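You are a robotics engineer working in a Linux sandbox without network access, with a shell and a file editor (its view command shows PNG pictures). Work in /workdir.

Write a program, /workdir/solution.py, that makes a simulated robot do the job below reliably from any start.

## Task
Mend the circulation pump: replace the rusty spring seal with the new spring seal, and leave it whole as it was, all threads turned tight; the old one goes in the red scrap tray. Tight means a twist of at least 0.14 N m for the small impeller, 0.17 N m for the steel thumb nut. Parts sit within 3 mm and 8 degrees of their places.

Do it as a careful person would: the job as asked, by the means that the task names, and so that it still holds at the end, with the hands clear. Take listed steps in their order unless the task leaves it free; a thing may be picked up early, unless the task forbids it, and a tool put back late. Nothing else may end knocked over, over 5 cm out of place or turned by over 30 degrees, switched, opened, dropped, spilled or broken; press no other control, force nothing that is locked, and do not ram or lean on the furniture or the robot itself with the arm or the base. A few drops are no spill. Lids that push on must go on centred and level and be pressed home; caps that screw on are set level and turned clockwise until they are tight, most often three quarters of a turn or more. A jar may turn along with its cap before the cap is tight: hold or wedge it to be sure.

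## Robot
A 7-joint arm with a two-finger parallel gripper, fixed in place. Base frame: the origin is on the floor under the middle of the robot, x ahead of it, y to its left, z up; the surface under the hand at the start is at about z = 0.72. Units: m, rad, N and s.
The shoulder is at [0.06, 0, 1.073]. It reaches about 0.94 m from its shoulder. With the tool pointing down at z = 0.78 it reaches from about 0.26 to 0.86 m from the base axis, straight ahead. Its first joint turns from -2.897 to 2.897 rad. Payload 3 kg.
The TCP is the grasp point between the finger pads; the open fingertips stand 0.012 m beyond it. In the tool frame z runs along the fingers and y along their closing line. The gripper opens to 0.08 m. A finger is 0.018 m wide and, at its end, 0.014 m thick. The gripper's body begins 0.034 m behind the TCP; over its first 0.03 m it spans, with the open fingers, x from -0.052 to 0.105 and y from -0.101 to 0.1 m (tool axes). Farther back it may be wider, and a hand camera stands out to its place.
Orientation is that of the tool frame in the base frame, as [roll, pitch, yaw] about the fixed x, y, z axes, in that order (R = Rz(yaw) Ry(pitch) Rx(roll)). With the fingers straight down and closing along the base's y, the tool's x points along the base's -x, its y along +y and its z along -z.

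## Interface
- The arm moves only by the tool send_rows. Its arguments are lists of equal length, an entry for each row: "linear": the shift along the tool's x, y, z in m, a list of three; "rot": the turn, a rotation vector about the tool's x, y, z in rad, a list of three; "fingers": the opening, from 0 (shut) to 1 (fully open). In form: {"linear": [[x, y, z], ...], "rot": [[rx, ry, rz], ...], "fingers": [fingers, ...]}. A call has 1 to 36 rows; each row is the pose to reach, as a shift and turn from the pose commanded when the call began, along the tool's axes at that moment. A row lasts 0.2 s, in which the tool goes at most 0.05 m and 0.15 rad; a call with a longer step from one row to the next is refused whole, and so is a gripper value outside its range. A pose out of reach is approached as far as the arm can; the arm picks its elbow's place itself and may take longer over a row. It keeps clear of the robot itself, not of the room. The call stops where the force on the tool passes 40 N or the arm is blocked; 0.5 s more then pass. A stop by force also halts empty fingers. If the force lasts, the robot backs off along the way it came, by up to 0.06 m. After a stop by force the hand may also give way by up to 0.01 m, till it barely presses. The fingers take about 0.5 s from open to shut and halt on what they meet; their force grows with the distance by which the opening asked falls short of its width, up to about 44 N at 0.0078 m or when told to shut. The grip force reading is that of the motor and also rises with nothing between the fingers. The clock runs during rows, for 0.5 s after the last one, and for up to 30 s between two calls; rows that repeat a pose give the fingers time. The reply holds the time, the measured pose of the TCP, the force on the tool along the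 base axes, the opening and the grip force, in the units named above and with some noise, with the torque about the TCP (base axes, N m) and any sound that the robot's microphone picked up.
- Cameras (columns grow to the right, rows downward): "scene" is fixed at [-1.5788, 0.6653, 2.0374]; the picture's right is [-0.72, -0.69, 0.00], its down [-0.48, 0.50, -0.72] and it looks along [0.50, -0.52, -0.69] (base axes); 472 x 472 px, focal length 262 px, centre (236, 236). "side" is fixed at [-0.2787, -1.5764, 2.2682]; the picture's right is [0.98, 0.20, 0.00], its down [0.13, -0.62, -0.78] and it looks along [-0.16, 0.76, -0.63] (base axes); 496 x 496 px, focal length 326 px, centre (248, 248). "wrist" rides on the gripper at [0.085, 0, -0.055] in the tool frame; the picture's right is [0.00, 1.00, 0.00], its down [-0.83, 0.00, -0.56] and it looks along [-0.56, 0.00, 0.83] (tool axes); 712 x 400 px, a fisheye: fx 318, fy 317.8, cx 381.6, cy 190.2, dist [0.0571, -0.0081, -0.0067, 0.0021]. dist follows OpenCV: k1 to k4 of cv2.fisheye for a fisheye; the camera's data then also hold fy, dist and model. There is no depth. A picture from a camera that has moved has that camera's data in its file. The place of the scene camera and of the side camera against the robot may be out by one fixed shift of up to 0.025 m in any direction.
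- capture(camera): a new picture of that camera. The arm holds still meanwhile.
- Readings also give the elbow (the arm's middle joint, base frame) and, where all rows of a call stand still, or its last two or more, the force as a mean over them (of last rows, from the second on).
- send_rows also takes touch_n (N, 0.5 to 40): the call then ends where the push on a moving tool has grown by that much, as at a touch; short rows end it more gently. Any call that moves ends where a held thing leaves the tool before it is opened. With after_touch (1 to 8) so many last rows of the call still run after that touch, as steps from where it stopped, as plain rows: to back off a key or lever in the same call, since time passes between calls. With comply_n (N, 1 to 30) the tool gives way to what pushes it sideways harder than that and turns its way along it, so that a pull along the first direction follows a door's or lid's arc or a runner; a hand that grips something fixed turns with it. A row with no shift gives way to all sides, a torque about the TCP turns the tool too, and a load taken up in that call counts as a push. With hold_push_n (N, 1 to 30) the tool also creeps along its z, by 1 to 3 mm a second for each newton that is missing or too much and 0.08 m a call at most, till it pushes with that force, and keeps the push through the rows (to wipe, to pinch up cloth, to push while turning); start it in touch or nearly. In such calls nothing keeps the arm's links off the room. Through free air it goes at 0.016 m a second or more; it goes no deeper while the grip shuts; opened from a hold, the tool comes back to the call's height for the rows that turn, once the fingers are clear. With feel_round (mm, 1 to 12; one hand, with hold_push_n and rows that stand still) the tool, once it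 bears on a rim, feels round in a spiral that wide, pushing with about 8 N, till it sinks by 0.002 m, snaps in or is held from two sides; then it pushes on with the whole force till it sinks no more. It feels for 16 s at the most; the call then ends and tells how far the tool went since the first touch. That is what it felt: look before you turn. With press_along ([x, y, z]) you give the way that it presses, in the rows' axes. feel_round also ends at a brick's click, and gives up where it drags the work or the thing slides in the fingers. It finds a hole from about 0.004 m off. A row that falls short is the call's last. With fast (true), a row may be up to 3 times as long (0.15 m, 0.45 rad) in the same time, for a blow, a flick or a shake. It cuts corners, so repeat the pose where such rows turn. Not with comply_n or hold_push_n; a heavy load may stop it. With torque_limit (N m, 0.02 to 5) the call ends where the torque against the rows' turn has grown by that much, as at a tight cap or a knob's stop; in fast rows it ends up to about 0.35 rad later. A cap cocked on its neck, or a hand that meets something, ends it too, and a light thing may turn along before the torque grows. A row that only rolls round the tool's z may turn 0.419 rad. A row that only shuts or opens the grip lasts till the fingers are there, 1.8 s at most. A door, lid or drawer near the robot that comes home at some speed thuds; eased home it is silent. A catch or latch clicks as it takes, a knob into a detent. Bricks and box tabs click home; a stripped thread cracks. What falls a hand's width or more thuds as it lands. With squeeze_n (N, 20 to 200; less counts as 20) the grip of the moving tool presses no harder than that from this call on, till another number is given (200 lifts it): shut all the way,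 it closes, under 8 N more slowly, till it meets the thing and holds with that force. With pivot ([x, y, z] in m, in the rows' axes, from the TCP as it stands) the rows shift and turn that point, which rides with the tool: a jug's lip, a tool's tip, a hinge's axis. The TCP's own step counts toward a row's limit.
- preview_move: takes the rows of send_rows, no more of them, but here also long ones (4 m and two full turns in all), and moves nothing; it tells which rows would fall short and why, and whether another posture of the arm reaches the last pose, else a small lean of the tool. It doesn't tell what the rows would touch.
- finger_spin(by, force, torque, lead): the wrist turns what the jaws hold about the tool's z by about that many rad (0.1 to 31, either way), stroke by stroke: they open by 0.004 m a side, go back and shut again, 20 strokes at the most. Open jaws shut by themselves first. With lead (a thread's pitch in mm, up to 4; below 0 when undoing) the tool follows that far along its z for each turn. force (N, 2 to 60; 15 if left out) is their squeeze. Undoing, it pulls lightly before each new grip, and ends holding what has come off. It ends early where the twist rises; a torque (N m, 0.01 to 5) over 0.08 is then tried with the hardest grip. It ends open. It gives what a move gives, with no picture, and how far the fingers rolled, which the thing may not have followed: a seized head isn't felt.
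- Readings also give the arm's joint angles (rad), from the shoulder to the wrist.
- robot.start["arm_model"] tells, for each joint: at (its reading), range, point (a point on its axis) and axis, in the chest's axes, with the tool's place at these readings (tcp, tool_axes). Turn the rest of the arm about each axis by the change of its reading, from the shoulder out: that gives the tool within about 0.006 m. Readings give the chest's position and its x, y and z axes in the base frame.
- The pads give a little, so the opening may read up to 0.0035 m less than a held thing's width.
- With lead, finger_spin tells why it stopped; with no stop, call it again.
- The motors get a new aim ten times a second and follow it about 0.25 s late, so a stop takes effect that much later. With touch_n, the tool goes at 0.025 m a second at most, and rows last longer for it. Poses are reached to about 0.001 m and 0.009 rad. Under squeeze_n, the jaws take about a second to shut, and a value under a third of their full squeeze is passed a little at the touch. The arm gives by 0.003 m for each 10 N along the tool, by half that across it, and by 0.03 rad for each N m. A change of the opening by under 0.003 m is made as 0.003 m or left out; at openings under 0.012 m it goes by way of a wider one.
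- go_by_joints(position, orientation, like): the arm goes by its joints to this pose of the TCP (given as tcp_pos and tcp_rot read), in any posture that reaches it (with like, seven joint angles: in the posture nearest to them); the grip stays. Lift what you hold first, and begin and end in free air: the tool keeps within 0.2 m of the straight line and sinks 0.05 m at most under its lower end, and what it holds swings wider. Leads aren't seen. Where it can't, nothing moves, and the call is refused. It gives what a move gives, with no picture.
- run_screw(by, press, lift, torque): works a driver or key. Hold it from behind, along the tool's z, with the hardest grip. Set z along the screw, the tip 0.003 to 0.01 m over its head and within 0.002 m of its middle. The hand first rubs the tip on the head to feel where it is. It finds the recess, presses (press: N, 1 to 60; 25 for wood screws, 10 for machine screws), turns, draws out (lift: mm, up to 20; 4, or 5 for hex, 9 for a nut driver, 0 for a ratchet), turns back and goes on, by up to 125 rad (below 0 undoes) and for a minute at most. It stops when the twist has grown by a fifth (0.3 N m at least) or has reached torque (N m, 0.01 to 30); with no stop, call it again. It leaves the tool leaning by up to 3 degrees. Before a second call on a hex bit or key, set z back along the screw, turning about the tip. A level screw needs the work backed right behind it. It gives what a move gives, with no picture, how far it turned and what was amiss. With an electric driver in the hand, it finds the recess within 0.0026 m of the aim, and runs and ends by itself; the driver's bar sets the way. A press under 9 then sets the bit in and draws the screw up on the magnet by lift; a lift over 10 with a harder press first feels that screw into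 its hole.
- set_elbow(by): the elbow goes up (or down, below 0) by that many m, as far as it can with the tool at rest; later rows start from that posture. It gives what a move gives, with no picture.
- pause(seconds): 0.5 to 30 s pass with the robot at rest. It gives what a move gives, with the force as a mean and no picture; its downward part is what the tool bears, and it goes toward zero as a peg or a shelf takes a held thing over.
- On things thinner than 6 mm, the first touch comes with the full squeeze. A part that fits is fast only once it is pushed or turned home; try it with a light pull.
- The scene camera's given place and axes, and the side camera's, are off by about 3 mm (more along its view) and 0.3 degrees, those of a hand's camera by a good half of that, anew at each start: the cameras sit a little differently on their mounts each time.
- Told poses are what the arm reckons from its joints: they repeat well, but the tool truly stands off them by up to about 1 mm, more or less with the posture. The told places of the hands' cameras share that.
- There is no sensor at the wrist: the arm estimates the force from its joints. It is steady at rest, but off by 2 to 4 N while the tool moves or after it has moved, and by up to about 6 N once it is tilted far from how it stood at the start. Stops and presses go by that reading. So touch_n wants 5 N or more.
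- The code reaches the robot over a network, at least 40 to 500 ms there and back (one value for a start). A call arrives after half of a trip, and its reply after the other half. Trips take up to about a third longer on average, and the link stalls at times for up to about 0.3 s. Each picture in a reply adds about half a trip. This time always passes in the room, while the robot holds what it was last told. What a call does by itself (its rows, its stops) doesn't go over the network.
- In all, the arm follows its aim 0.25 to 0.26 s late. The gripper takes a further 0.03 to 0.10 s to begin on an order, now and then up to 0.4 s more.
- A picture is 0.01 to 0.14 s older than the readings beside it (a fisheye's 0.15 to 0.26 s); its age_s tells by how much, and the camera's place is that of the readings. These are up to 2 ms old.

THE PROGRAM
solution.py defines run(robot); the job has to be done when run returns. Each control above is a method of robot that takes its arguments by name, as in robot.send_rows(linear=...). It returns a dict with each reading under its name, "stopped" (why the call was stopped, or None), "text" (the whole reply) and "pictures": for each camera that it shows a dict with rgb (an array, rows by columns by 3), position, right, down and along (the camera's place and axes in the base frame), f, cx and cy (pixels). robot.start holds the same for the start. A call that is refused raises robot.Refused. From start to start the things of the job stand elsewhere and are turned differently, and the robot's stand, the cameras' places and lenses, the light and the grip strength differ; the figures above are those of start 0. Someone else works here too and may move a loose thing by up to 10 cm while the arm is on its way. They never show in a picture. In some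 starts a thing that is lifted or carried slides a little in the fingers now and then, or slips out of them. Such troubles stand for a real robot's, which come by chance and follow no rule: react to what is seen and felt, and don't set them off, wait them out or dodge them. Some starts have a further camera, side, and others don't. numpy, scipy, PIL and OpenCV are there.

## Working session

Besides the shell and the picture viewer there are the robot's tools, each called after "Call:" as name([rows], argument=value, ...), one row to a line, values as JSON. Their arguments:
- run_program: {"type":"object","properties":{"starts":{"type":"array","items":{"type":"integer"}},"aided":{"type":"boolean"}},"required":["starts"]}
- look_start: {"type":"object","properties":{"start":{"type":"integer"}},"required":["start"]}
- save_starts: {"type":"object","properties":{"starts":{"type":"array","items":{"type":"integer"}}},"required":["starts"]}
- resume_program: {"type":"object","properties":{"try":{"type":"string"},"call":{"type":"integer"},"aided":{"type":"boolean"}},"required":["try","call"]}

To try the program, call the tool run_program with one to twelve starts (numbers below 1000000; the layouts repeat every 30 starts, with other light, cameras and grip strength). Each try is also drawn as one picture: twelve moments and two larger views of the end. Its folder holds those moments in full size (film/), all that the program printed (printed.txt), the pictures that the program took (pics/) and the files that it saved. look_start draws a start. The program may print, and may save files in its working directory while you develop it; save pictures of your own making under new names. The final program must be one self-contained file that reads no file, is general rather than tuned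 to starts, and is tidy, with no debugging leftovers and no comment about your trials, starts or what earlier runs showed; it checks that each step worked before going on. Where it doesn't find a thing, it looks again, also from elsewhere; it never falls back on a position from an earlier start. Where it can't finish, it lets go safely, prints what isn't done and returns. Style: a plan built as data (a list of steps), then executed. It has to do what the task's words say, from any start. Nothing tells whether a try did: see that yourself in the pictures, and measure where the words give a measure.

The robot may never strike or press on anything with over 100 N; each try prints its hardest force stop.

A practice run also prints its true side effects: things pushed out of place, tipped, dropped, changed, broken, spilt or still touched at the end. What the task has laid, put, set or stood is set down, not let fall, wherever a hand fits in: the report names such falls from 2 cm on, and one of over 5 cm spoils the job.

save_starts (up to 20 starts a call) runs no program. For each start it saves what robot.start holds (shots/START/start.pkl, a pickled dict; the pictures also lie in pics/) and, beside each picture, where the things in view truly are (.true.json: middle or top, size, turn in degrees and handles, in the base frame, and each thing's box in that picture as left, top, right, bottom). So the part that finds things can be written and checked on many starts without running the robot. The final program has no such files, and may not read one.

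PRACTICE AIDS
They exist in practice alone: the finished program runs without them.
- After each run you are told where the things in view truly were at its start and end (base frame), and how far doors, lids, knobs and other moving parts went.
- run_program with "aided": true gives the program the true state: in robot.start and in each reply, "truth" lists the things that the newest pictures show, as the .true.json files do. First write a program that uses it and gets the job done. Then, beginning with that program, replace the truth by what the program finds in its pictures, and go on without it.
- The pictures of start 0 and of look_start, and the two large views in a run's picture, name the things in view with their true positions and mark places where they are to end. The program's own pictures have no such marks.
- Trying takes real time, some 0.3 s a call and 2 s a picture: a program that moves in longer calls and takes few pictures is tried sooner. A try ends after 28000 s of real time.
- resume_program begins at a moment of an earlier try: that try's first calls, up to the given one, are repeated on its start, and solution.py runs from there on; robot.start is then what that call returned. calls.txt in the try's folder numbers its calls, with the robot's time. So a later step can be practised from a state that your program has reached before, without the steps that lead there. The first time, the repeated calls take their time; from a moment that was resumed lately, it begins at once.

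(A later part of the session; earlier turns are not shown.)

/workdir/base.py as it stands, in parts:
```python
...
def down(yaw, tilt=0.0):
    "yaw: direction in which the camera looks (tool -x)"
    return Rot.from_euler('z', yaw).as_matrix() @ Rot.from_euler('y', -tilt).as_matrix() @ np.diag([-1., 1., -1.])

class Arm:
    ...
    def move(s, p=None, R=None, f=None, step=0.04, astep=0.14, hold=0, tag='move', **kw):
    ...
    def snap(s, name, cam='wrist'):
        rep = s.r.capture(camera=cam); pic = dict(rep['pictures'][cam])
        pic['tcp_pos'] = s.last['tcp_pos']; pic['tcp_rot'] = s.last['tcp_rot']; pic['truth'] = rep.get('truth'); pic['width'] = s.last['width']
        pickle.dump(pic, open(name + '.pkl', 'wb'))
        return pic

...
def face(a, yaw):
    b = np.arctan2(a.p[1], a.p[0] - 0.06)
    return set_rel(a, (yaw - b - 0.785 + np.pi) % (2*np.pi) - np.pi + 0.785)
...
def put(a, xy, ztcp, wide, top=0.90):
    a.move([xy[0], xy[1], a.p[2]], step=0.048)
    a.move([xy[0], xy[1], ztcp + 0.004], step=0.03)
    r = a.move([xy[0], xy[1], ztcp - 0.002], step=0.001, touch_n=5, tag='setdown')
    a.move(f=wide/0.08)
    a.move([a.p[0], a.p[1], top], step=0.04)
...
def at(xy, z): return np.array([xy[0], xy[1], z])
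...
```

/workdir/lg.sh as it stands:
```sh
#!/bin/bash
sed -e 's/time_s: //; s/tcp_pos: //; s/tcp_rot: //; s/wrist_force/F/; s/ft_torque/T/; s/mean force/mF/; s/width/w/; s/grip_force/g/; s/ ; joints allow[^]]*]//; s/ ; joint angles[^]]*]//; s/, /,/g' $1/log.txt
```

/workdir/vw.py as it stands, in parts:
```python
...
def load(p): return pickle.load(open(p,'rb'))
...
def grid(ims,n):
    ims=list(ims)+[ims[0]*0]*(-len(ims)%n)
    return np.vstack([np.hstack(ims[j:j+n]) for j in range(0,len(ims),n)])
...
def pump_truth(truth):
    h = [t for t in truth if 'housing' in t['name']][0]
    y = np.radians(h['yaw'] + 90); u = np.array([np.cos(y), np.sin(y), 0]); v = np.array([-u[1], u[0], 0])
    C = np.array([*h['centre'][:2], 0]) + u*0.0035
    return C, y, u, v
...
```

```bash
cd /workdir; ./lg.sh runs/013_start0 | cut -c1-250 | head -40
```

```text
move | 513.6 ; [0.5556,0.2432,0.9001] ; [-3.141,-0.003,-2.471] ; F: [0.2,-0.6,-0.3] ; T: [0.27,-0.11,-0.35] ; w: 0.0399 ; g: 0.0
roll -1.79 | 515.5 ; [0.5558,0.2433,0.9005] ; [3.141,0.0,-0.686] ; F: [-0.7,0.9,0.3] ; T: [-0.11,0.09,-0.01] ; w: 0.0399 ; g: 0.1
move | 516.8 ; [0.5552,0.2435,0.8401] ; [-3.141,0.0,-0.689] ; F: [-0.9,0.1,-0.2] ; T: [0.16,-0.15,0.13] ; w: 0.0399 ; g: 0.0
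move | 517.9 ; [0.5555,0.2437,0.8403] ; [-3.141,0.0,-0.689] ; F: [0.2,0.4,0.1] ; mF: [0.31,0.71,0.25] ; T: [0.1,-0.01,0.17] ; w: 0.0294 ; g: 22.0
roll 0.02 | 519.2 ; [0.5555,0.2437,0.8403] ; [-3.142,0.0,-0.7] ; F: [-0.2,-0.2,0.2] ; mF: [-0.23,-0.13,0.19] ; T: [0.13,-0.09,0.42] ; w: 0.0294 ; g: 22.1
roll 0.03 | 520.8 ; [0.5556,0.2437,0.8403] ; [-3.142,0.0,-0.73] ; F: [-0.3,-0.5,0.4] ; mF: [-0.47,-0.4,0.56] ; T: [0.23,-0.18,0.24] ; w: 0.0294 ; g: 21.6
roll 0.05 | 522.0 ; [0.5555,0.2438,0.8402] ; [3.141,0.002,-0.78] ; F: [-0.7,0.3,-0.8] ; mF: [-0.48,0.17,-0.6] ; T: [0.26,-0.06,0.27] ; w: 0.0294 ; g: 22.2
roll 0.10 | 523.4 ; [0.5554,0.244,0.8402] ; [3.141,0.002,-0.878] ; F: [0.1,0.2,-0.8] ; mF: [0.22,0.26,-0.9] ; T: [0.23,0.08,0.27] ; w: 0.029 ; g: 21.6
roll 0.30 | 525.0 ; [0.5557,0.2438,0.8401] ; [-3.14,0.003,-1.183] ; F: [-0.3,0.2,-0.5] ; mF: [-0.18,-0.34,0.01] ; T: [0.24,-0.11,0.35] ; w: 0.0294 ; g: 21.6
roll 1.00 | 526.6 ; [0.5557,0.2434,0.8402] ; [3.14,0.0,-2.182] ; F: [0.4,1.0,0.6] ; mF: [0.23,1.09,0.61] ; T: [0.15,-0.1,0.08] ; w: 0.0294 ; g: 21.9
move | 528.0 ; [0.5557,0.2433,0.8402] ; [3.14,0.0,-2.19] ; F: [-1.7,0.1,0.4] ; mF: [-0.81,0.55,0.53] ; T: [0.24,-0.2,-0.01] ; w: 0.0403 ; g: 0.0
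roll -1.50 | 529.7 ; [0.5556,0.2432,0.8406] ; [-3.138,-0.002,-0.682] ; F: [0.4,1.2,-0.1] ; T: [0.08,0.14,0.03] ; w: 0.0403 ; g: 0.0
move | 530.8 ; [0.5555,0.2433,0.8406] ; [-3.14,-0.002,-0.686] ; F: [0.4,1.2,-0.1] ; mF: [0.37,1.2,-0.16] ; T: [0.08,0.15,0.03] ; w: 0.0403 ; g: 0.0
move | 531.9 ; [0.5557,0.2435,0.8407] ; [-3.14,-0.002,-0.686] ; F: [0.4,0.8,0.0] ; mF: [0.61,1.22,-0.1] ; T: [0.13,0.14,0.04] ; w: 0.029 ; g: 43.5
roll 0.02 | 533.2 ; [0.5557,0.2435,0.8407] ; [-3.14,-0.002,-0.69] ; F: [0.3,0.7,-0.3] ; mF: [0.12,0.51,-0.26] ; T: [0.13,0.1,0.57] ; w: 0.029 ; g: 42.9
roll 0.03 | 534.8 ; [0.5556,0.2436,0.8407] ; [-3.14,-0.002,-0.728] ; F: [0.5,0.7,-0.4] ; mF: [0.14,0.61,-0.13] ; T: [0.03,0.27,0.3] ; w: 0.0287 ; g: 42.3
roll 0.05 | 536.1 ; [0.5555,0.2437,0.8407] ; [-3.14,0.005,-0.775] ; F: [0.2,1.0,0.7] ; mF: [0.1,1.02,0.75] ; T: [-0.08,0.04,0.31] ; w: 0.029 ; g: 43.5
roll 0.10 | 537.4 ; [0.5554,0.2439,0.8407] ; [-3.14,0.005,-0.879] ; F: [-1.8,2.4,0.2] ; mF: [-1.39,1.8,0.4] ; T: [0.1,0.0,0.4] ; w: 0.029 ; g: 42.9
roll 0.30 | 539.0 ; [0.5557,0.2435,0.8406] ; [-3.14,0.007,-1.177] ; F: [-0.8,0.2,0.1] ; mF: [-0.54,0.02,0.14] ; T: [0.24,0.1,0.31] ; w: 0.029 ; g: 42.7
roll 1.00 | 540.7 ; [0.5558,0.2435,0.8403] ; [-3.142,0.003,-2.171] ; F: [0.3,0.3,0.5] ; mF: [-0.09,-0.11,0.51] ; T: [0.31,-0.12,0.51] ; w: 0.029 ; g: 43.2
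move | 541.9 ; [0.5558,0.2434,0.8403] ; [3.141,0.003,-2.189] ; F: [-1.1,0.6,-0.3] ; mF: [-0.47,0.48,-0.05] ; T: [0.17,-0.12,0.03] ; w: 0.0399 ; g: 0.1
roll -1.50 | 543.6 ; [0.5556,0.2432,0.8405] ; [3.14,0.0,-0.687] ; F: [-1.3,0.1,-1.0] ; T: [0.09,-0.16,0.07] ; w: 0.0399 ; g: 0.1
move | 544.7 ; [0.5555,0.2432,0.8405] ; [3.14,0.0,-0.691] ; F: [-1.4,0.1,-0.9] ; mF: [-1.38,0.08,-0.91] ; T: [0.1,-0.17,0.07] ; w: 0.0399 ; g: 0.1
move | 545.8 ; [0.5557,0.2435,0.8405] ; [3.14,0.0,-0.691] ; F: [0.1,1.0,-1.2] ; mF: [-0.39,0.72,-0.87] ; T: [0.1,-0.13,0.13] ; w: 0.029 ; g: 44.4
roll 0.02 | 547.1 ; [0.5557,0.2435,0.8405] ; [3.14,0.0,-0.693] ; F: [-0.6,-0.1,-0.9] ; mF: [-0.46,0.05,-0.91] ; T: [0.09,-0.09,0.62] ; w: 0.029 ; g: 43.7
roll 0.03 | 548.7 ; [0.5557,0.2434,0.8405] ; [-3.141,0.004,-0.725] ; F: [-1.9,-1.5,-0.3] ; mF: [-1.78,-1.42,-0.07] ; T: [0.31,-0.22,0.65] ; w: 0.0287 ; g: 43.4
roll 0.05 | 550.0 ; [0.5555,0.2437,0.8405] ; [-3.14,0.004,-0.775] ; F: [-1.1,0.7,1.0] ; mF: [-0.81,0.51,1.08] ; T: [0.11,-0.02,0.4] ; w: 0.029 ; g: 43.1
roll 0.10 | 551.2 ; [0.5555,0.2438,0.8405] ; [-3.14,0.004,-0.878] ; F: [1.0,0.1,2.0] ; mF: [0.46,0.45,1.63] ; T: [0.07,0.03,0.39] ; w: 0.029 ; g: 43.9
roll 0.30 | 552.8 ; [0.5554,0.2444,0.8403] ; [-3.14,0.007,-1.173] ; F: [0.1,0.0,0.7] ; mF: [0.25,-0.21,0.62] ; T: [0.07,0.14,0.69] ; w: 0.029 ; g: 43.8
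roll 1.00 | 554.5 ; [0.5558,0.2435,0.8402] ; [3.141,0.003,-2.173] ; F: [-0.9,0.9,-0.1] ; mF: [-0.46,0.82,-0.13] ; T: [0.19,-0.27,0.35] ; w: 0.029 ; g: 43.3
move | 555.9 ; [0.5558,0.2434,0.8402] ; [-3.142,0.004,-2.191] ; F: [-1.4,1.0,-0.5] ; mF: [-1.21,1.0,-0.25] ; T: [0.01,-0.13,0.07] ; w: 0.0399 ; g: 0.0
move | 557.0 ; [0.5551,0.2435,0.8997] ; [-3.142,0.003,-2.192] ; F: [0.5,-1.0,-1.7] ; T: [0.14,0.26,-0.19] ; w: 0.0399 ; g: 0.0
move | 558.7 ; [0.588,0.0577,0.8994] ; [3.14,0.005,-2.19] ; F: [-2.3,-0.1,-0.2] ; T: [0.11,-0.16,-0.08] ; w: 0.0318 ; g: 0.0
move | 559.6 ; [0.5909,0.0386,0.8994] ; [3.14,0.003,-2.19] ; F: [-1.6,0.0,-1.4] ; T: [0.28,0.0,-0.05] ; w: 0.0318 ; g: 0.0
roll -0.79 | 560.9 ; [0.5913,0.0386,0.8997] ; [3.141,0.0,-1.394] ; F: [0.3,-0.3,0.5] ; T: [0.3,0.12,0.06] ; w: 0.0318 ; g: 0.0
move | 562.6 ; [0.5766,0.1212,0.8021] ; [3.142,0.0,-1.398] ; F: [-1.4,0.3,-0.1] ; T: [0.2,-0.21,0.02] ; w: 0.0318 ; g: 0.1
move | 564.5 ; [0.5752,0.132,0.8017] ; [3.142,0.002,-1.398] ; F: [-1.6,-1.0,-0.6] ; T: [0.25,-0.18,-0.01] ; w: 0.0318 ; g: 0.2 ; stopped in row 6: the force on the tool changed by as much as was asked; the commanded pose now lies on the row's line,as
move | 565.3 ; [0.5759,0.1217,0.8019] ; [3.142,0.002,-1.398] ; F: [1.1,-0.7,-1.0] ; T: [0.15,0.27,0.0] ; w: 0.0318 ; g: 0.0
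move | 566.4 ; [0.5761,0.1219,0.782] ; [3.142,0.0,-1.398] ; F: [-1.9,0.3,-0.9] ; T: [0.08,-0.19,-0.09] ; w: 0.0318 ; g: 0.1
move | 568.2 ; [0.5749,0.1324,0.7823] ; [3.142,0.002,-1.398] ; F: [-1.7,-0.7,-0.4] ; T: [0.1,-0.17,0.09] ; w: 0.0318 ; g: 0.0 ; stopped in row 6: the force on the tool changed by as much as was asked; the commanded pose now lies on the row's line,as 
```

```bash
cd /workdir; ls runs runs/007_start3 runs/012_start0 | head -100; python3 -c "
from vw import *
ims=[]
for s in (3,14,26,27):
    for n in ('over0','cal0'):
        ims.append(load(f'runs/007_start{s}/{n}.pkl')['rgb'][::-1,::-1,::-1])
cv2.imwrite('v/a.png',grid(ims,2))
"
```

```text
runs:
003_start0
004_start0
005_start0
006_start0
007_start14
007_start26
007_start27
007_start3
008_start0
009_start0
010_start0
011_start0
012_start0
013_start0
014_start0

runs/007_start3:
cal0.pkl
cal1.pkl
cal3.pkl
calls.txt
film
film.png
log.txt
over0.pkl
over1.pkl
pics
printed.txt
solution.py

runs/012_start0:
calls.txt
end.pkl
film
film.png
g0.pkl
g1.pkl
g2.pkl
g3.pkl
j0.pkl
j1.pkl
j2.pkl
k.pkl
k0.pkl
k0a.pkl
k1.pkl
k1a.pkl
k2.pkl
k2a.pkl
log.txt
pics
printed.txt
q0.pkl
q1.pkl
q2.pkl
solution.py
```

View /workdir/v/a.png

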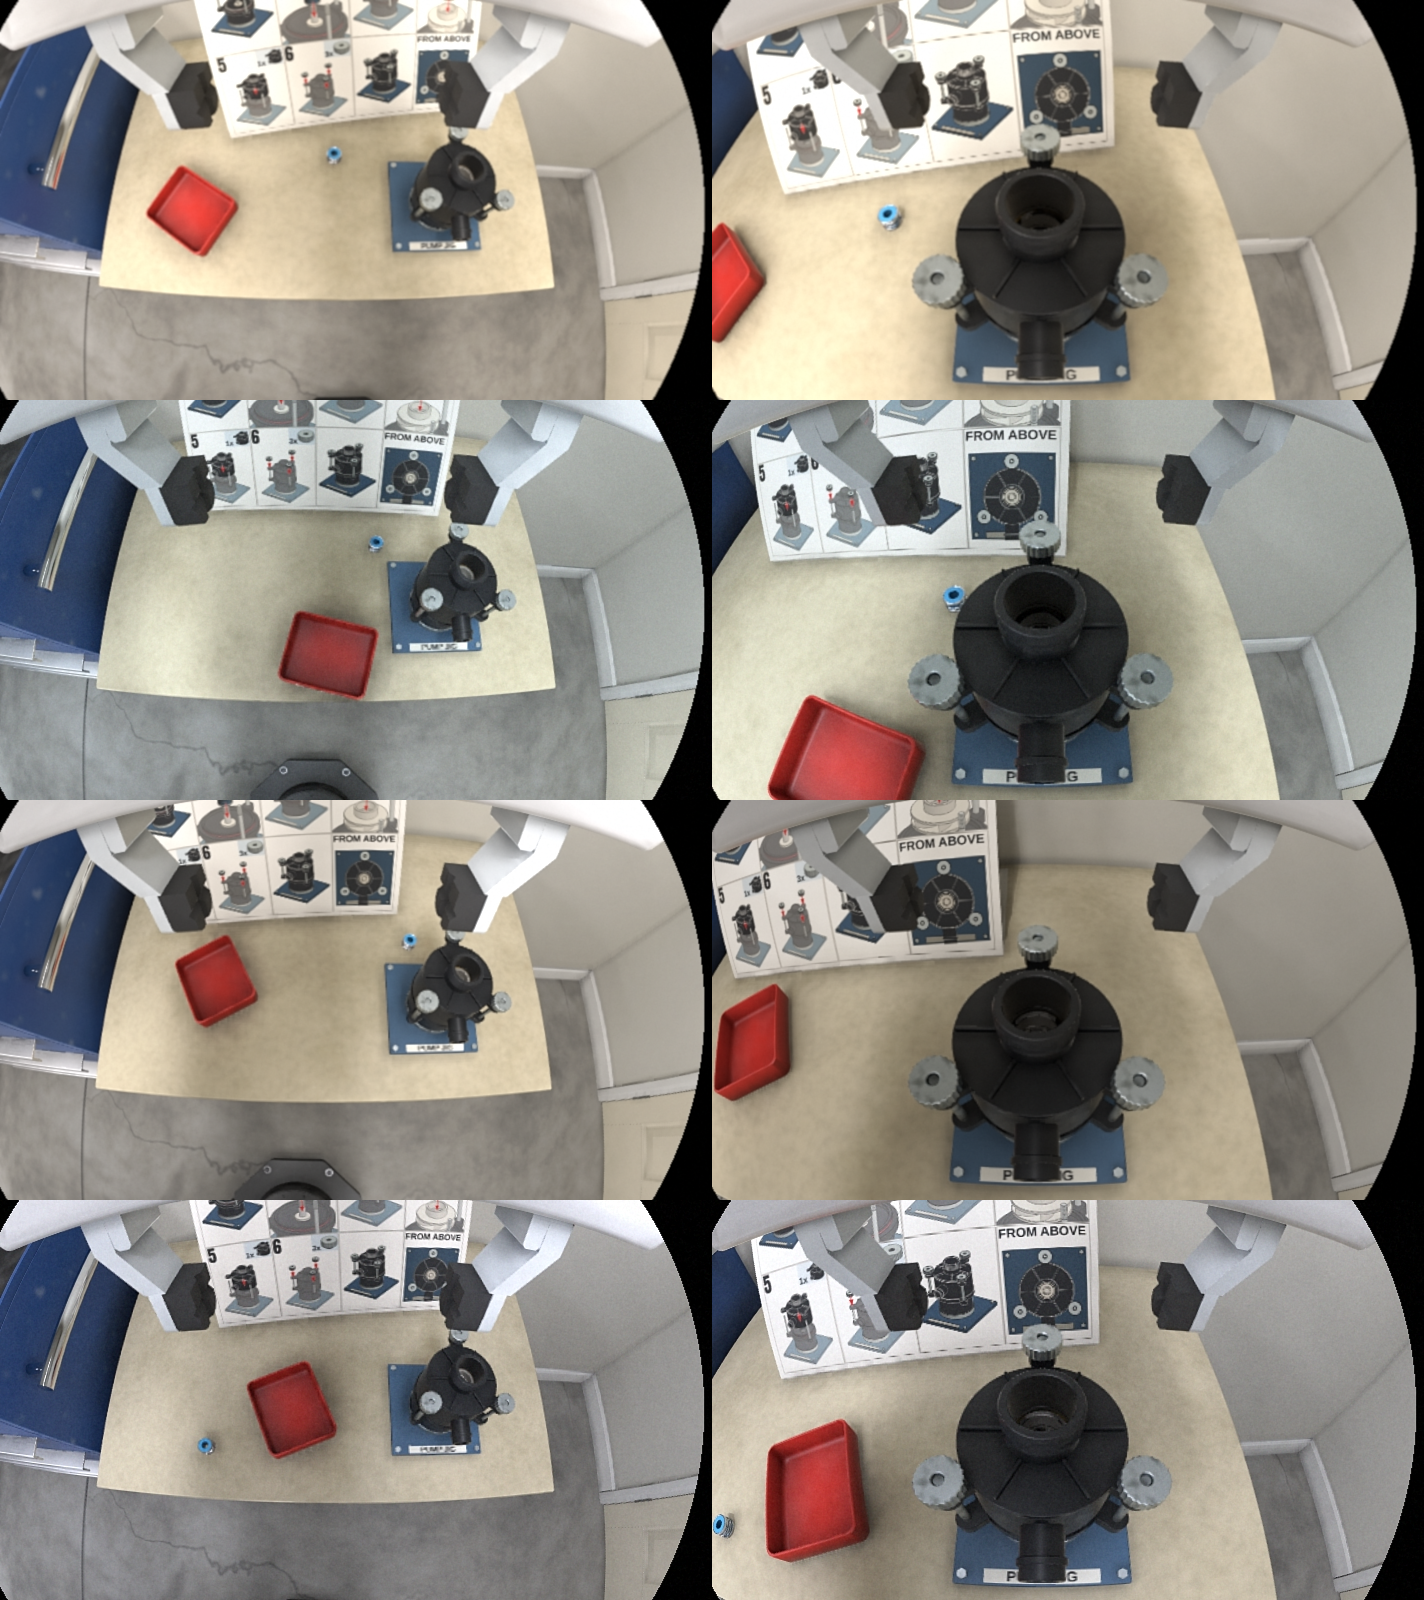

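```bash
cd /workdir; ls runs/008_start0/*.pkl runs/009_start0/*.pkl runs/010_start0/*.pkl runs/011_start0/*.pkl | xargs -n1 basename | tr '\n' ' '; python3 -c "
from vw import *
ims=[]
for n in ('012_start0/j0','012_start0/j1','012_start0/j2','012_start0/q0','012_start0/q1','012_start0/q2','012_start0/g0','012_start0/g1','012_start0/k0','012_start0/k0a'):
    p=load(f'runs/{n}.pkl'); im=p['rgb'][::-1,::-1,::-1].copy(); cv2.putText(im,n+' '+str(np.round(p['tcp_pos'],3)),(60,390),0,.6,(0,0,255),2); ims.append(im)
cv2.imwrite('v/a.png',grid(ims,2))
"
```

```text
h0.pkl h1.pkl h2.pkl h3.pkl in0.pkl in1.pkl in2.pkl in3.pkl nut_before.pkl nut_off0.pkl nut_off1.pkl nut_off2.pkl nut_up0.pkl nut_up1.pkl nut_up2.pkl i0.pkl i1.pkl i2.pkl i3.pkl i4.pkl i5.pkl i6.pkl r0.pkl r1.pkl r2.pkl r3.pkl s0.pkl s1.pkl end.pkl g0.pkl g1.pkl g2.pkl g3.pkl j0.pkl j1.pkl j2.pkl k.pkl k0.pkl k0a.pkl k1.pkl k1a.pkl k2.pkl k2a.pkl q0.pkl q1.pkl q2.pkl s2.pkl s3.pkl s4.pkl s5.pkl s6.pkl s7.pkl s8.pkl ls: cannot access 'runs/011_start0/*.pkl': No such file or directory
```

View /workdir/v/a.png

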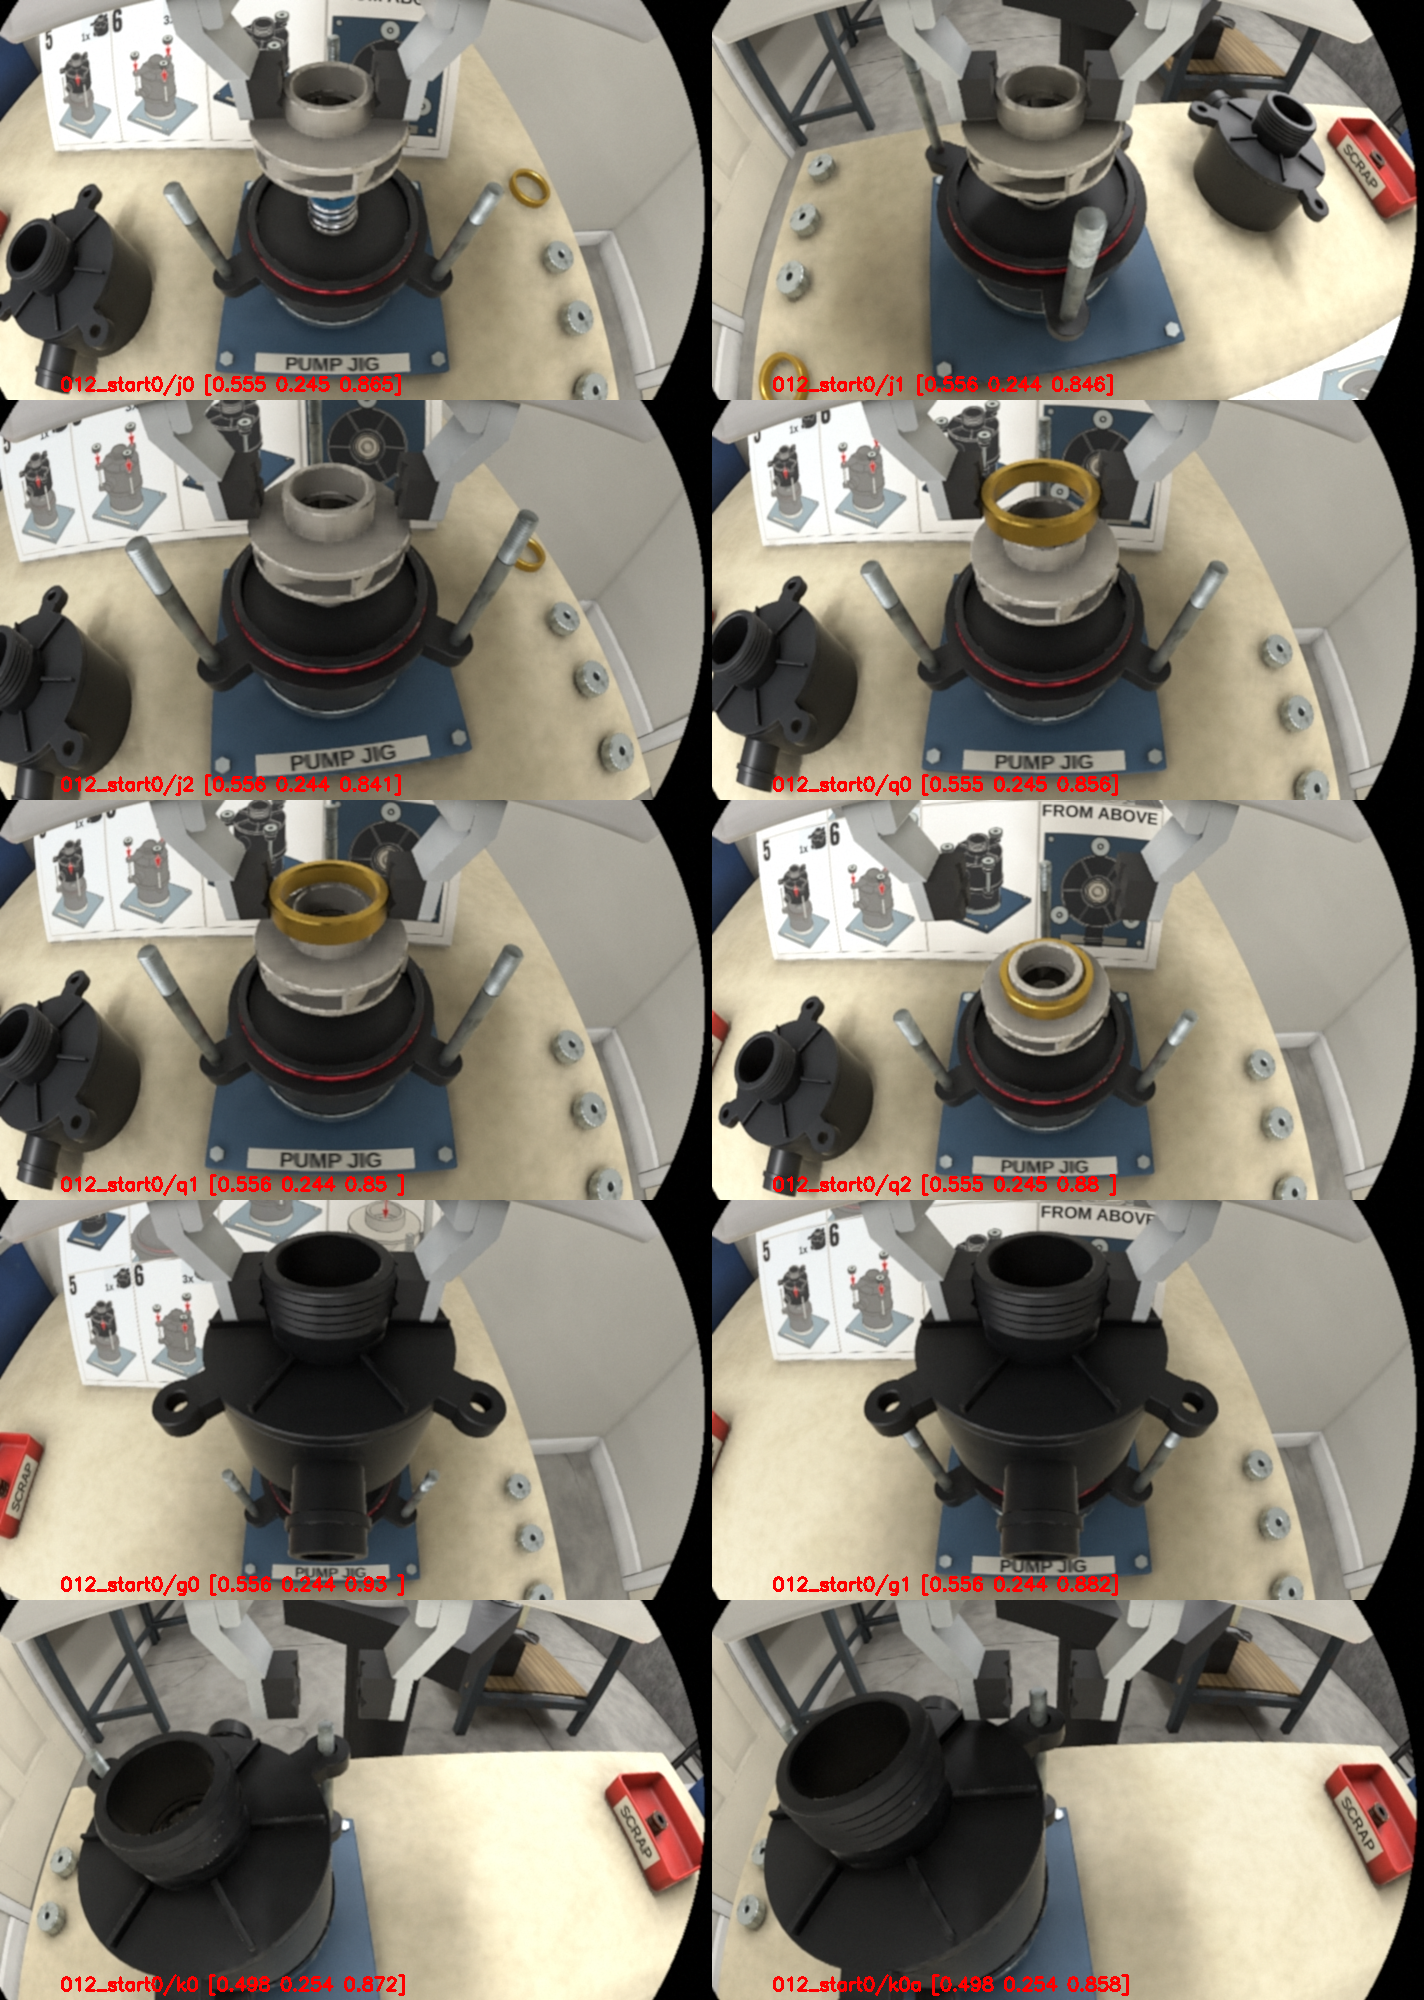

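```bash
cd /workdir; cat > ex8.py <<'EOF'
def run(robot):
    a = Arm(robot)
    C = np.array([0.5553, 0.2438, 0])
    t = np.radians(-80); o = np.array([np.cos(t), np.sin(t), 0]); S = C + 0.058*o
    a.move(at(a.p, 0.9), f=0.3)
    a.move(at(S + o*0.13, 0.9))
    def probe(side, yaw, far, near, cases):
        a.move(at(S + o*0.13, 0.9)); face(a, np.radians(yaw)); R = down(np.radians(yaw))
        lat = R[:, 0] if 'y' in side else R[:, 1]
        for s, h in cases:
            a.move(S + o*far - lat*s + Z*(0.852 - h), R, hold=1)
            r = a.move(S + o*near - lat*s + Z*(0.852 - h), step=0.004, touch_n=6)
            d = a.R.T @ (at(S, 0.852) - r['tcp_pos'])
            print(side, np.round(d, 4), bool(r['stopped']))
            a.move(S + o*far - lat*s + Z*(0.852 - h))
        a.move(at(a.p, 0.9))
    cs = [(.03, .05), (.04, .05), (.06, .05), (.085, .05), (.05, .07), (.07, .07), (.09, .07), (.075, .1), (.1, .1), (-.03, .05), (-.045, .055)]
    probe('+y', 10, 0.115, 0.0, cs)
    probe('-y', 190, 0.115, 0.0, cs)
    probe('+x', -80, 0.14, 0.02, [(0, .044), (0, .047), (0, .06), (0, .085), (0, .1)])
    probe('+y', 10, 0.115, 0.02, [(0, .02), (0, .03)])
EOF
cat base.py ex8.py > solution.py
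```

```text
(no output)
```

Call:
resume_program(try="012_start0", call=256, aided=true)

```text
start 0: the program ran to its end; ended at 766 s after 101 calls; force stops 0; side effects: none; picture: runs/015_start0/film.png
truly, at the start (base frame, m): new spring seal middle [0.347, 0.446, 0.728], turned 7.0 degrees; small pump housing middle [0.553, 0.241, 0.828], turned -45.0 degrees; steel thumb nut middle [0.596, 0.285, 0.847], turned -45.0 degrees; steel thumb nut middle [0.498, 0.254, 0.847], turned -45.0 degrees; steel thumb nut middle [0.565, 0.187, 0.847], turned -45.0 degrees; red scrap tray top [0.265, 0.503, 0.724], turned 46.0 degrees; pump leaflet middle [0.63, 0.465, 0.853], turned -49.0 degrees; red scrap tray middle [0.265, 0.503, 0.735], turned 46.0 degrees
truly, at the end (base frame, m): new spring seal middle [0.555, 0.244, 0.799], turned 97.0 degrees; wear ring middle [0.728, 0.17, 0.724], turned -45.0 degrees; small pump housing middle [0.408, 0.342, 0.76], turned -45.0 degrees; small impeller middle [0.555, 0.244, 0.823], turned 51.0 degrees; steel thumb nut middle [0.652, 0.21, 0.726], turned 44.0 degrees; steel thumb nut middle [0.605, 0.048, 0.726], turned 44.0 degrees; steel thumb nut middle [0.643, 0.085, 0.726], turned 52.0 degrees; red scrap tray top [0.265, 0.503, 0.724], turned 45.0 degrees; pump leaflet middle [0.63, 0.465, 0.853], turned -49.0 degrees
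+y [ 0.0309  0.0322 -0.0495] True
+y [ 0.0395  0.0129 -0.0506] True
+y [ 0.0598  0.0125 -0.0508] True
+y [ 0.0847 -0.0001 -0.0495] False
+y [ 0.05    0.0135 -0.0691] True
+y [ 0.0698 -0.0004 -0.0703] False
+y [ 0.0898  0.0152 -0.0699] True
+y [ 0.0744  0.0147 -0.1002] True
+y [ 0.0999  0.015  -0.1004] True
+y [-0.0292  0.0338 -0.0486] True
+y [-0.0456  0.0263 -0.0562] True
-y [ 0.029  -0.0402 -0.0491] True
-y [ 0.0406 -0.0258 -0.0509] True
-y [ 0.0604 -0.0255 -0.0494] True
-y [ 0.0848 -0.0006 -0.0504] False
-y [ 0.0506 -0.0256 -0.0704] True
-y [ 0.0697 -0.0256 -0.0701] True
-y [ 0.0896 -0.0153 -0.07  ] True
-y [ 0.075  -0.0221 -0.0999] True
-y [ 0.0993 -0.0152 -0.1003] True
-y [-0.03   -0.0234 -0.0485] True
-y [-0.0441 -0.0192 -0.0559] True
+x [ 0.0216  0.0002 -0.0446] False
+x [ 0.0217 -0.0004 -0.0471] False
+x [ 1.055e-01 -1.000e-04 -5.950e-02] True
+x [ 0.1122 -0.0005 -0.0856] True
+x [ 0.1122 -0.0006 -0.1004] True
+y [-0.0008  0.0384 -0.0198] True
+y [ 0.0006  0.0406 -0.0296] True
```

```bash
cd /workdir; cat > summ2.py <<'EOF'
import json, numpy as np, pickle, glob
from vw import *
for s in range(30):
    T=[]
    for f in glob.glob(f'shots/{s}/pics/*.true.json')+glob.glob(f'shots/{s}/*.true.json'):
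        d=json.load(open(f)); T+= d if isinstance(d,list) else d['things']
    C,y,u,v=pump_truth(T)
    g=lambda n:[t for t in T if n in t['name'] and 'centre' in t][0]
    uv=lambda t:np.round([(np.array(t['centre'])-C)@u,(np.array(t['centre'])-C)@v],3)
    L=g('leaflet'); st=pickle.load(open(f'shots/{s}/start.pkl','rb'))
    print(s,np.round(C[:2],3),round(np.degrees(y)),'seal',uv(g('new')),'tray',uv(g('tray')),round(g('tray')['yaw']-np.degrees(y)+90),'leaf',uv(L),round(L['yaw']-np.degrees(y)+90),'tcp',np.round(st['tcp_pos'],2))
print(L); print(g('tray'))
EOF
python3 summ2.py
```

```text
0 [0.555 0.243] 45 seal [-0.004  0.291] tray [-0.022  0.389] 91 leaf [0.209 0.104] -4 tcp [0.41 0.32 1.07]Traceback (most recent call last):
  File "/workdir/summ2.py", line 10, in <module>
    L=g('leaflet'); st=pickle.load(open(f'shots/{s}/start.pkl','rb'))
  File "/workdir/summ2.py", line 8, in <lambda>
    g=lambda n:[t for t in T if n in t['name'] and 'centre' in t][0]
               ~~~~~~~~~~~~~~~~~~~~~~~~~~~~~~~~~~~~~~~~~~~~~~~~~~^^^
IndexError: list index out of range
```

```bash
cd /workdir; sed -i "s/g=lambda n:\[t for t in T if n in t\['name'\] and 'centre' in t\]\[0\]/g=lambda n:([t for t in T if n in t['name'] and 'centre' in t]+[dict(centre=[np.nan]*3,yaw=0)])[0]/" summ2.py; python3 summ2.py
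```

```text
0 [0.555 0.243] 45 seal [-0.004  0.291] tray [-0.022  0.389] 91 leaf [0.209 0.104] -4 tcp [0.41 0.32 1.07]
1 [0.519 0.42 ] 45 seal [-0.081  0.231] tray [nan nan] 45 leaf [nan nan] 45 tcp [0.35 0.33 1.12]
2 [0.625 0.455] 45 seal [-0.013  0.112] tray [nan nan] 45 leaf [nan nan] 45 tcp [0.44 0.23 1.12]
3 [0.59 0.42] 45 seal [0.081 0.156] tray [nan nan] 45 leaf [nan nan] 45 tcp [0.44 0.2  1.07]
4 [0.59 0.42] 45 seal [-0.03   0.207] tray [nan nan] 45 leaf [nan nan] 45 tcp [0.49 0.26 1.11]
5 [0.625 0.243] 45 seal [0.022 0.181] tray [nan nan] 45 leaf [nan nan] 45 tcp [ 0.39 -0.    1.09]
6 [0.555 0.314] 45 seal [-0.083  0.225] tray [0.064 0.187] 163 leaf [nan nan] 45 tcp [0.17 0.51 1.05]
7 [0.625 0.314] 45 seal [0.136 0.139] tray [-0.032  0.17 ] 30 leaf [nan nan] 45 tcp [0.28 0.32 1.12]
8 [0.59 0.42] 45 seal [0.081 0.184] tray [nan nan] 45 leaf [nan nan] 45 tcp [0.35 0.24 1.12]
9 [0.59 0.42] 45 seal [0.068 0.193] tray [nan nan] 45 leaf [nan nan] 45 tcp [0.39 0.14 1.12]
10 [0.484 0.385] 45 seal [0.013 0.18 ] tray [nan nan] 45 leaf [nan nan] 45 tcp [0.46 0.08 1.11]
11 [0.555 0.385] 45 seal [-0.108  0.157] tray [0.047 0.277] 5 leaf [nan nan] 45 tcp [0.29 0.48 1.12]
12 [0.625 0.314] 45 seal [0.118 0.141] tray [nan nan] 45 leaf [nan nan] 45 tcp [0.36 0.32 1.09]
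13 [0.625 0.385] 45 seal [0.086 0.114] tray [nan nan] 45 leaf [nan nan] 45 tcp [0.08 0.45 1.15]
14 [0.22  0.566] 90 seal [0.102 0.087] tray [nan nan] 0 leaf [nan nan] 0 tcp [0.41 0.25 1.07]
15 [0.555 0.314] 45 seal [-0.048  0.11 ] tray [nan nan] 45 leaf [nan nan] 45 tcp [0.08 0.44 1.07]
16 [0.661 0.42 ] 45 seal [-0.049  0.215] tray [nan nan] 45 leaf [nan nan] 45 tcp [0.51 0.22 1.09]
17 [0.59  0.279] 45 seal [0.109 0.165] tray [nan nan] 45 leaf [nan nan] 45 tcp [ 0.5  -0.11  1.13]
18 [0.555 0.385] 45 seal [-0.076  0.2  ] tray [nan nan] 45 leaf [nan nan] 45 tcp [0.37 0.29 1.05]
19 [0.59  0.279] 45 seal [-0.088  0.202] tray [nan nan] 45 leaf [nan nan] 45 tcp [0.37 0.01 1.13]
20 [0.625 0.314] 45 seal [-0.068  0.299] tray [nan nan] 45 leaf [nan nan] 45 tcp [0.41 0.16 1.08]
21 [0.59  0.279] 45 seal [0.076 0.18 ] tray [nan nan] 45 leaf [nan nan] 45 tcp [0.12 0.37 1.14]
22 [0.59  0.279] 45 seal [-0.025  0.202] tray [nan nan] 45 leaf [nan nan] 45 tcp [ 0.47 -0.11  1.12]
23 [0.519 0.42 ] 45 seal [-0.102  0.359] tray [nan nan] 45 leaf [nan nan] 45 tcp [0.48 0.01 1.13]
24 [0.59  0.279] 45 seal [-0.037  0.221] tray [nan nan] 45 leaf [nan nan] 45 tcp [0.4  0.03 1.15]
25 [0.555 0.456] 45 seal [-0.081  0.157] tray [0.05  0.245] -33 leaf [nan nan] 45 tcp [0.38 0.41 1.05]
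26 [0.59  0.208] 45 seal [0.111 0.027] tray [nan nan] 45 leaf [nan nan] 45 tcp [0.52 0.19 1.15]
27 [0.661 0.35 ] 45 seal [-0.064  0.344] tray [nan nan] 45 leaf [nan nan] 45 tcp [0.17 0.35 1.09]
28 [0.484 0.314] 45 seal [0.035 0.247] tray [nan nan] 45 leaf [nan nan] 45 tcp [0.39 0.14 1.12]
29 [0.625 0.243] 45 seal [-0.063  0.133] tray [nan nan] 45 leaf [nan nan] 45 tcp [ 0.44 -0.    1.14]
{'centre': [nan, nan, nan], 'yaw': 0}
{'centre': [nan, nan, nan], 'yaw': 0}
```

```bash
cd /workdir; cat > ex9.py <<'EOF'
def run(robot):
    a = Arm(robot)
    C, y, u, v = pump_truth(robot.start['truth'])
    g = lambda T: [t for t in T if 'new' in t['name'] and 'centre' in t]
    s = np.array(g(robot.start['truth'])[0]['centre'])
    a.move(at(s, 1.05), step=0.048); face(a, y); R = down(y); a.move(at(s, 0.9), R, f=0.5, step=0.048)
    n = [0]
    def look(tag):
        n[0] += 1
        t = g(a.snap(f'p{n[0]:02d}')['truth'])
        if not t: print(tag, 'unseen'); return None
        d = a.R.T @ (np.array(t[0]['centre']) - a.last['tcp_pos'])
        a.log.write(f"## {n[0]} {tag} {np.round(d*1000)} tilt {t[0]['tilt']} yaw {t[0]['yaw']} w {a.last['width']} g {a.last['grip_force']} {t[0]['centre']}\n"); a.log.flush()
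        return np.array(t[0]['centre'])
    for k in range(5):
        a.move(at(s, 0.80), f=0.5, step=0.048); s2 = look('hover')
        if s2 is None: return
        s = s2; a.move(at(s, 0.77), hold=1); a.move(at(s, 0.7365), hold=1); a.move(f=0.017/0.08); look('grip')
        try:
            a.move(at(s, 0.92)); look('up')
            a.move(at(C, 0.92), step=0.048); look('far')
            a.move(at(s, 0.92), step=0.048); a.move(at(s, 0.76)); look('back')
            put(a, s, 0.7364, 0.04, 0.8)
        except RuntimeError as e:
            print(k, e); a.log.write(f'## {e}\n'); a.move(f=0.5); a.move(at(a.p, 0.92)); s2 = look('lost')
            if s2 is None: return
            s = s2; a.move(at(s, 0.92))
EOF
cat base.py ex9.py > solution.py
```

```text
(no output)
```

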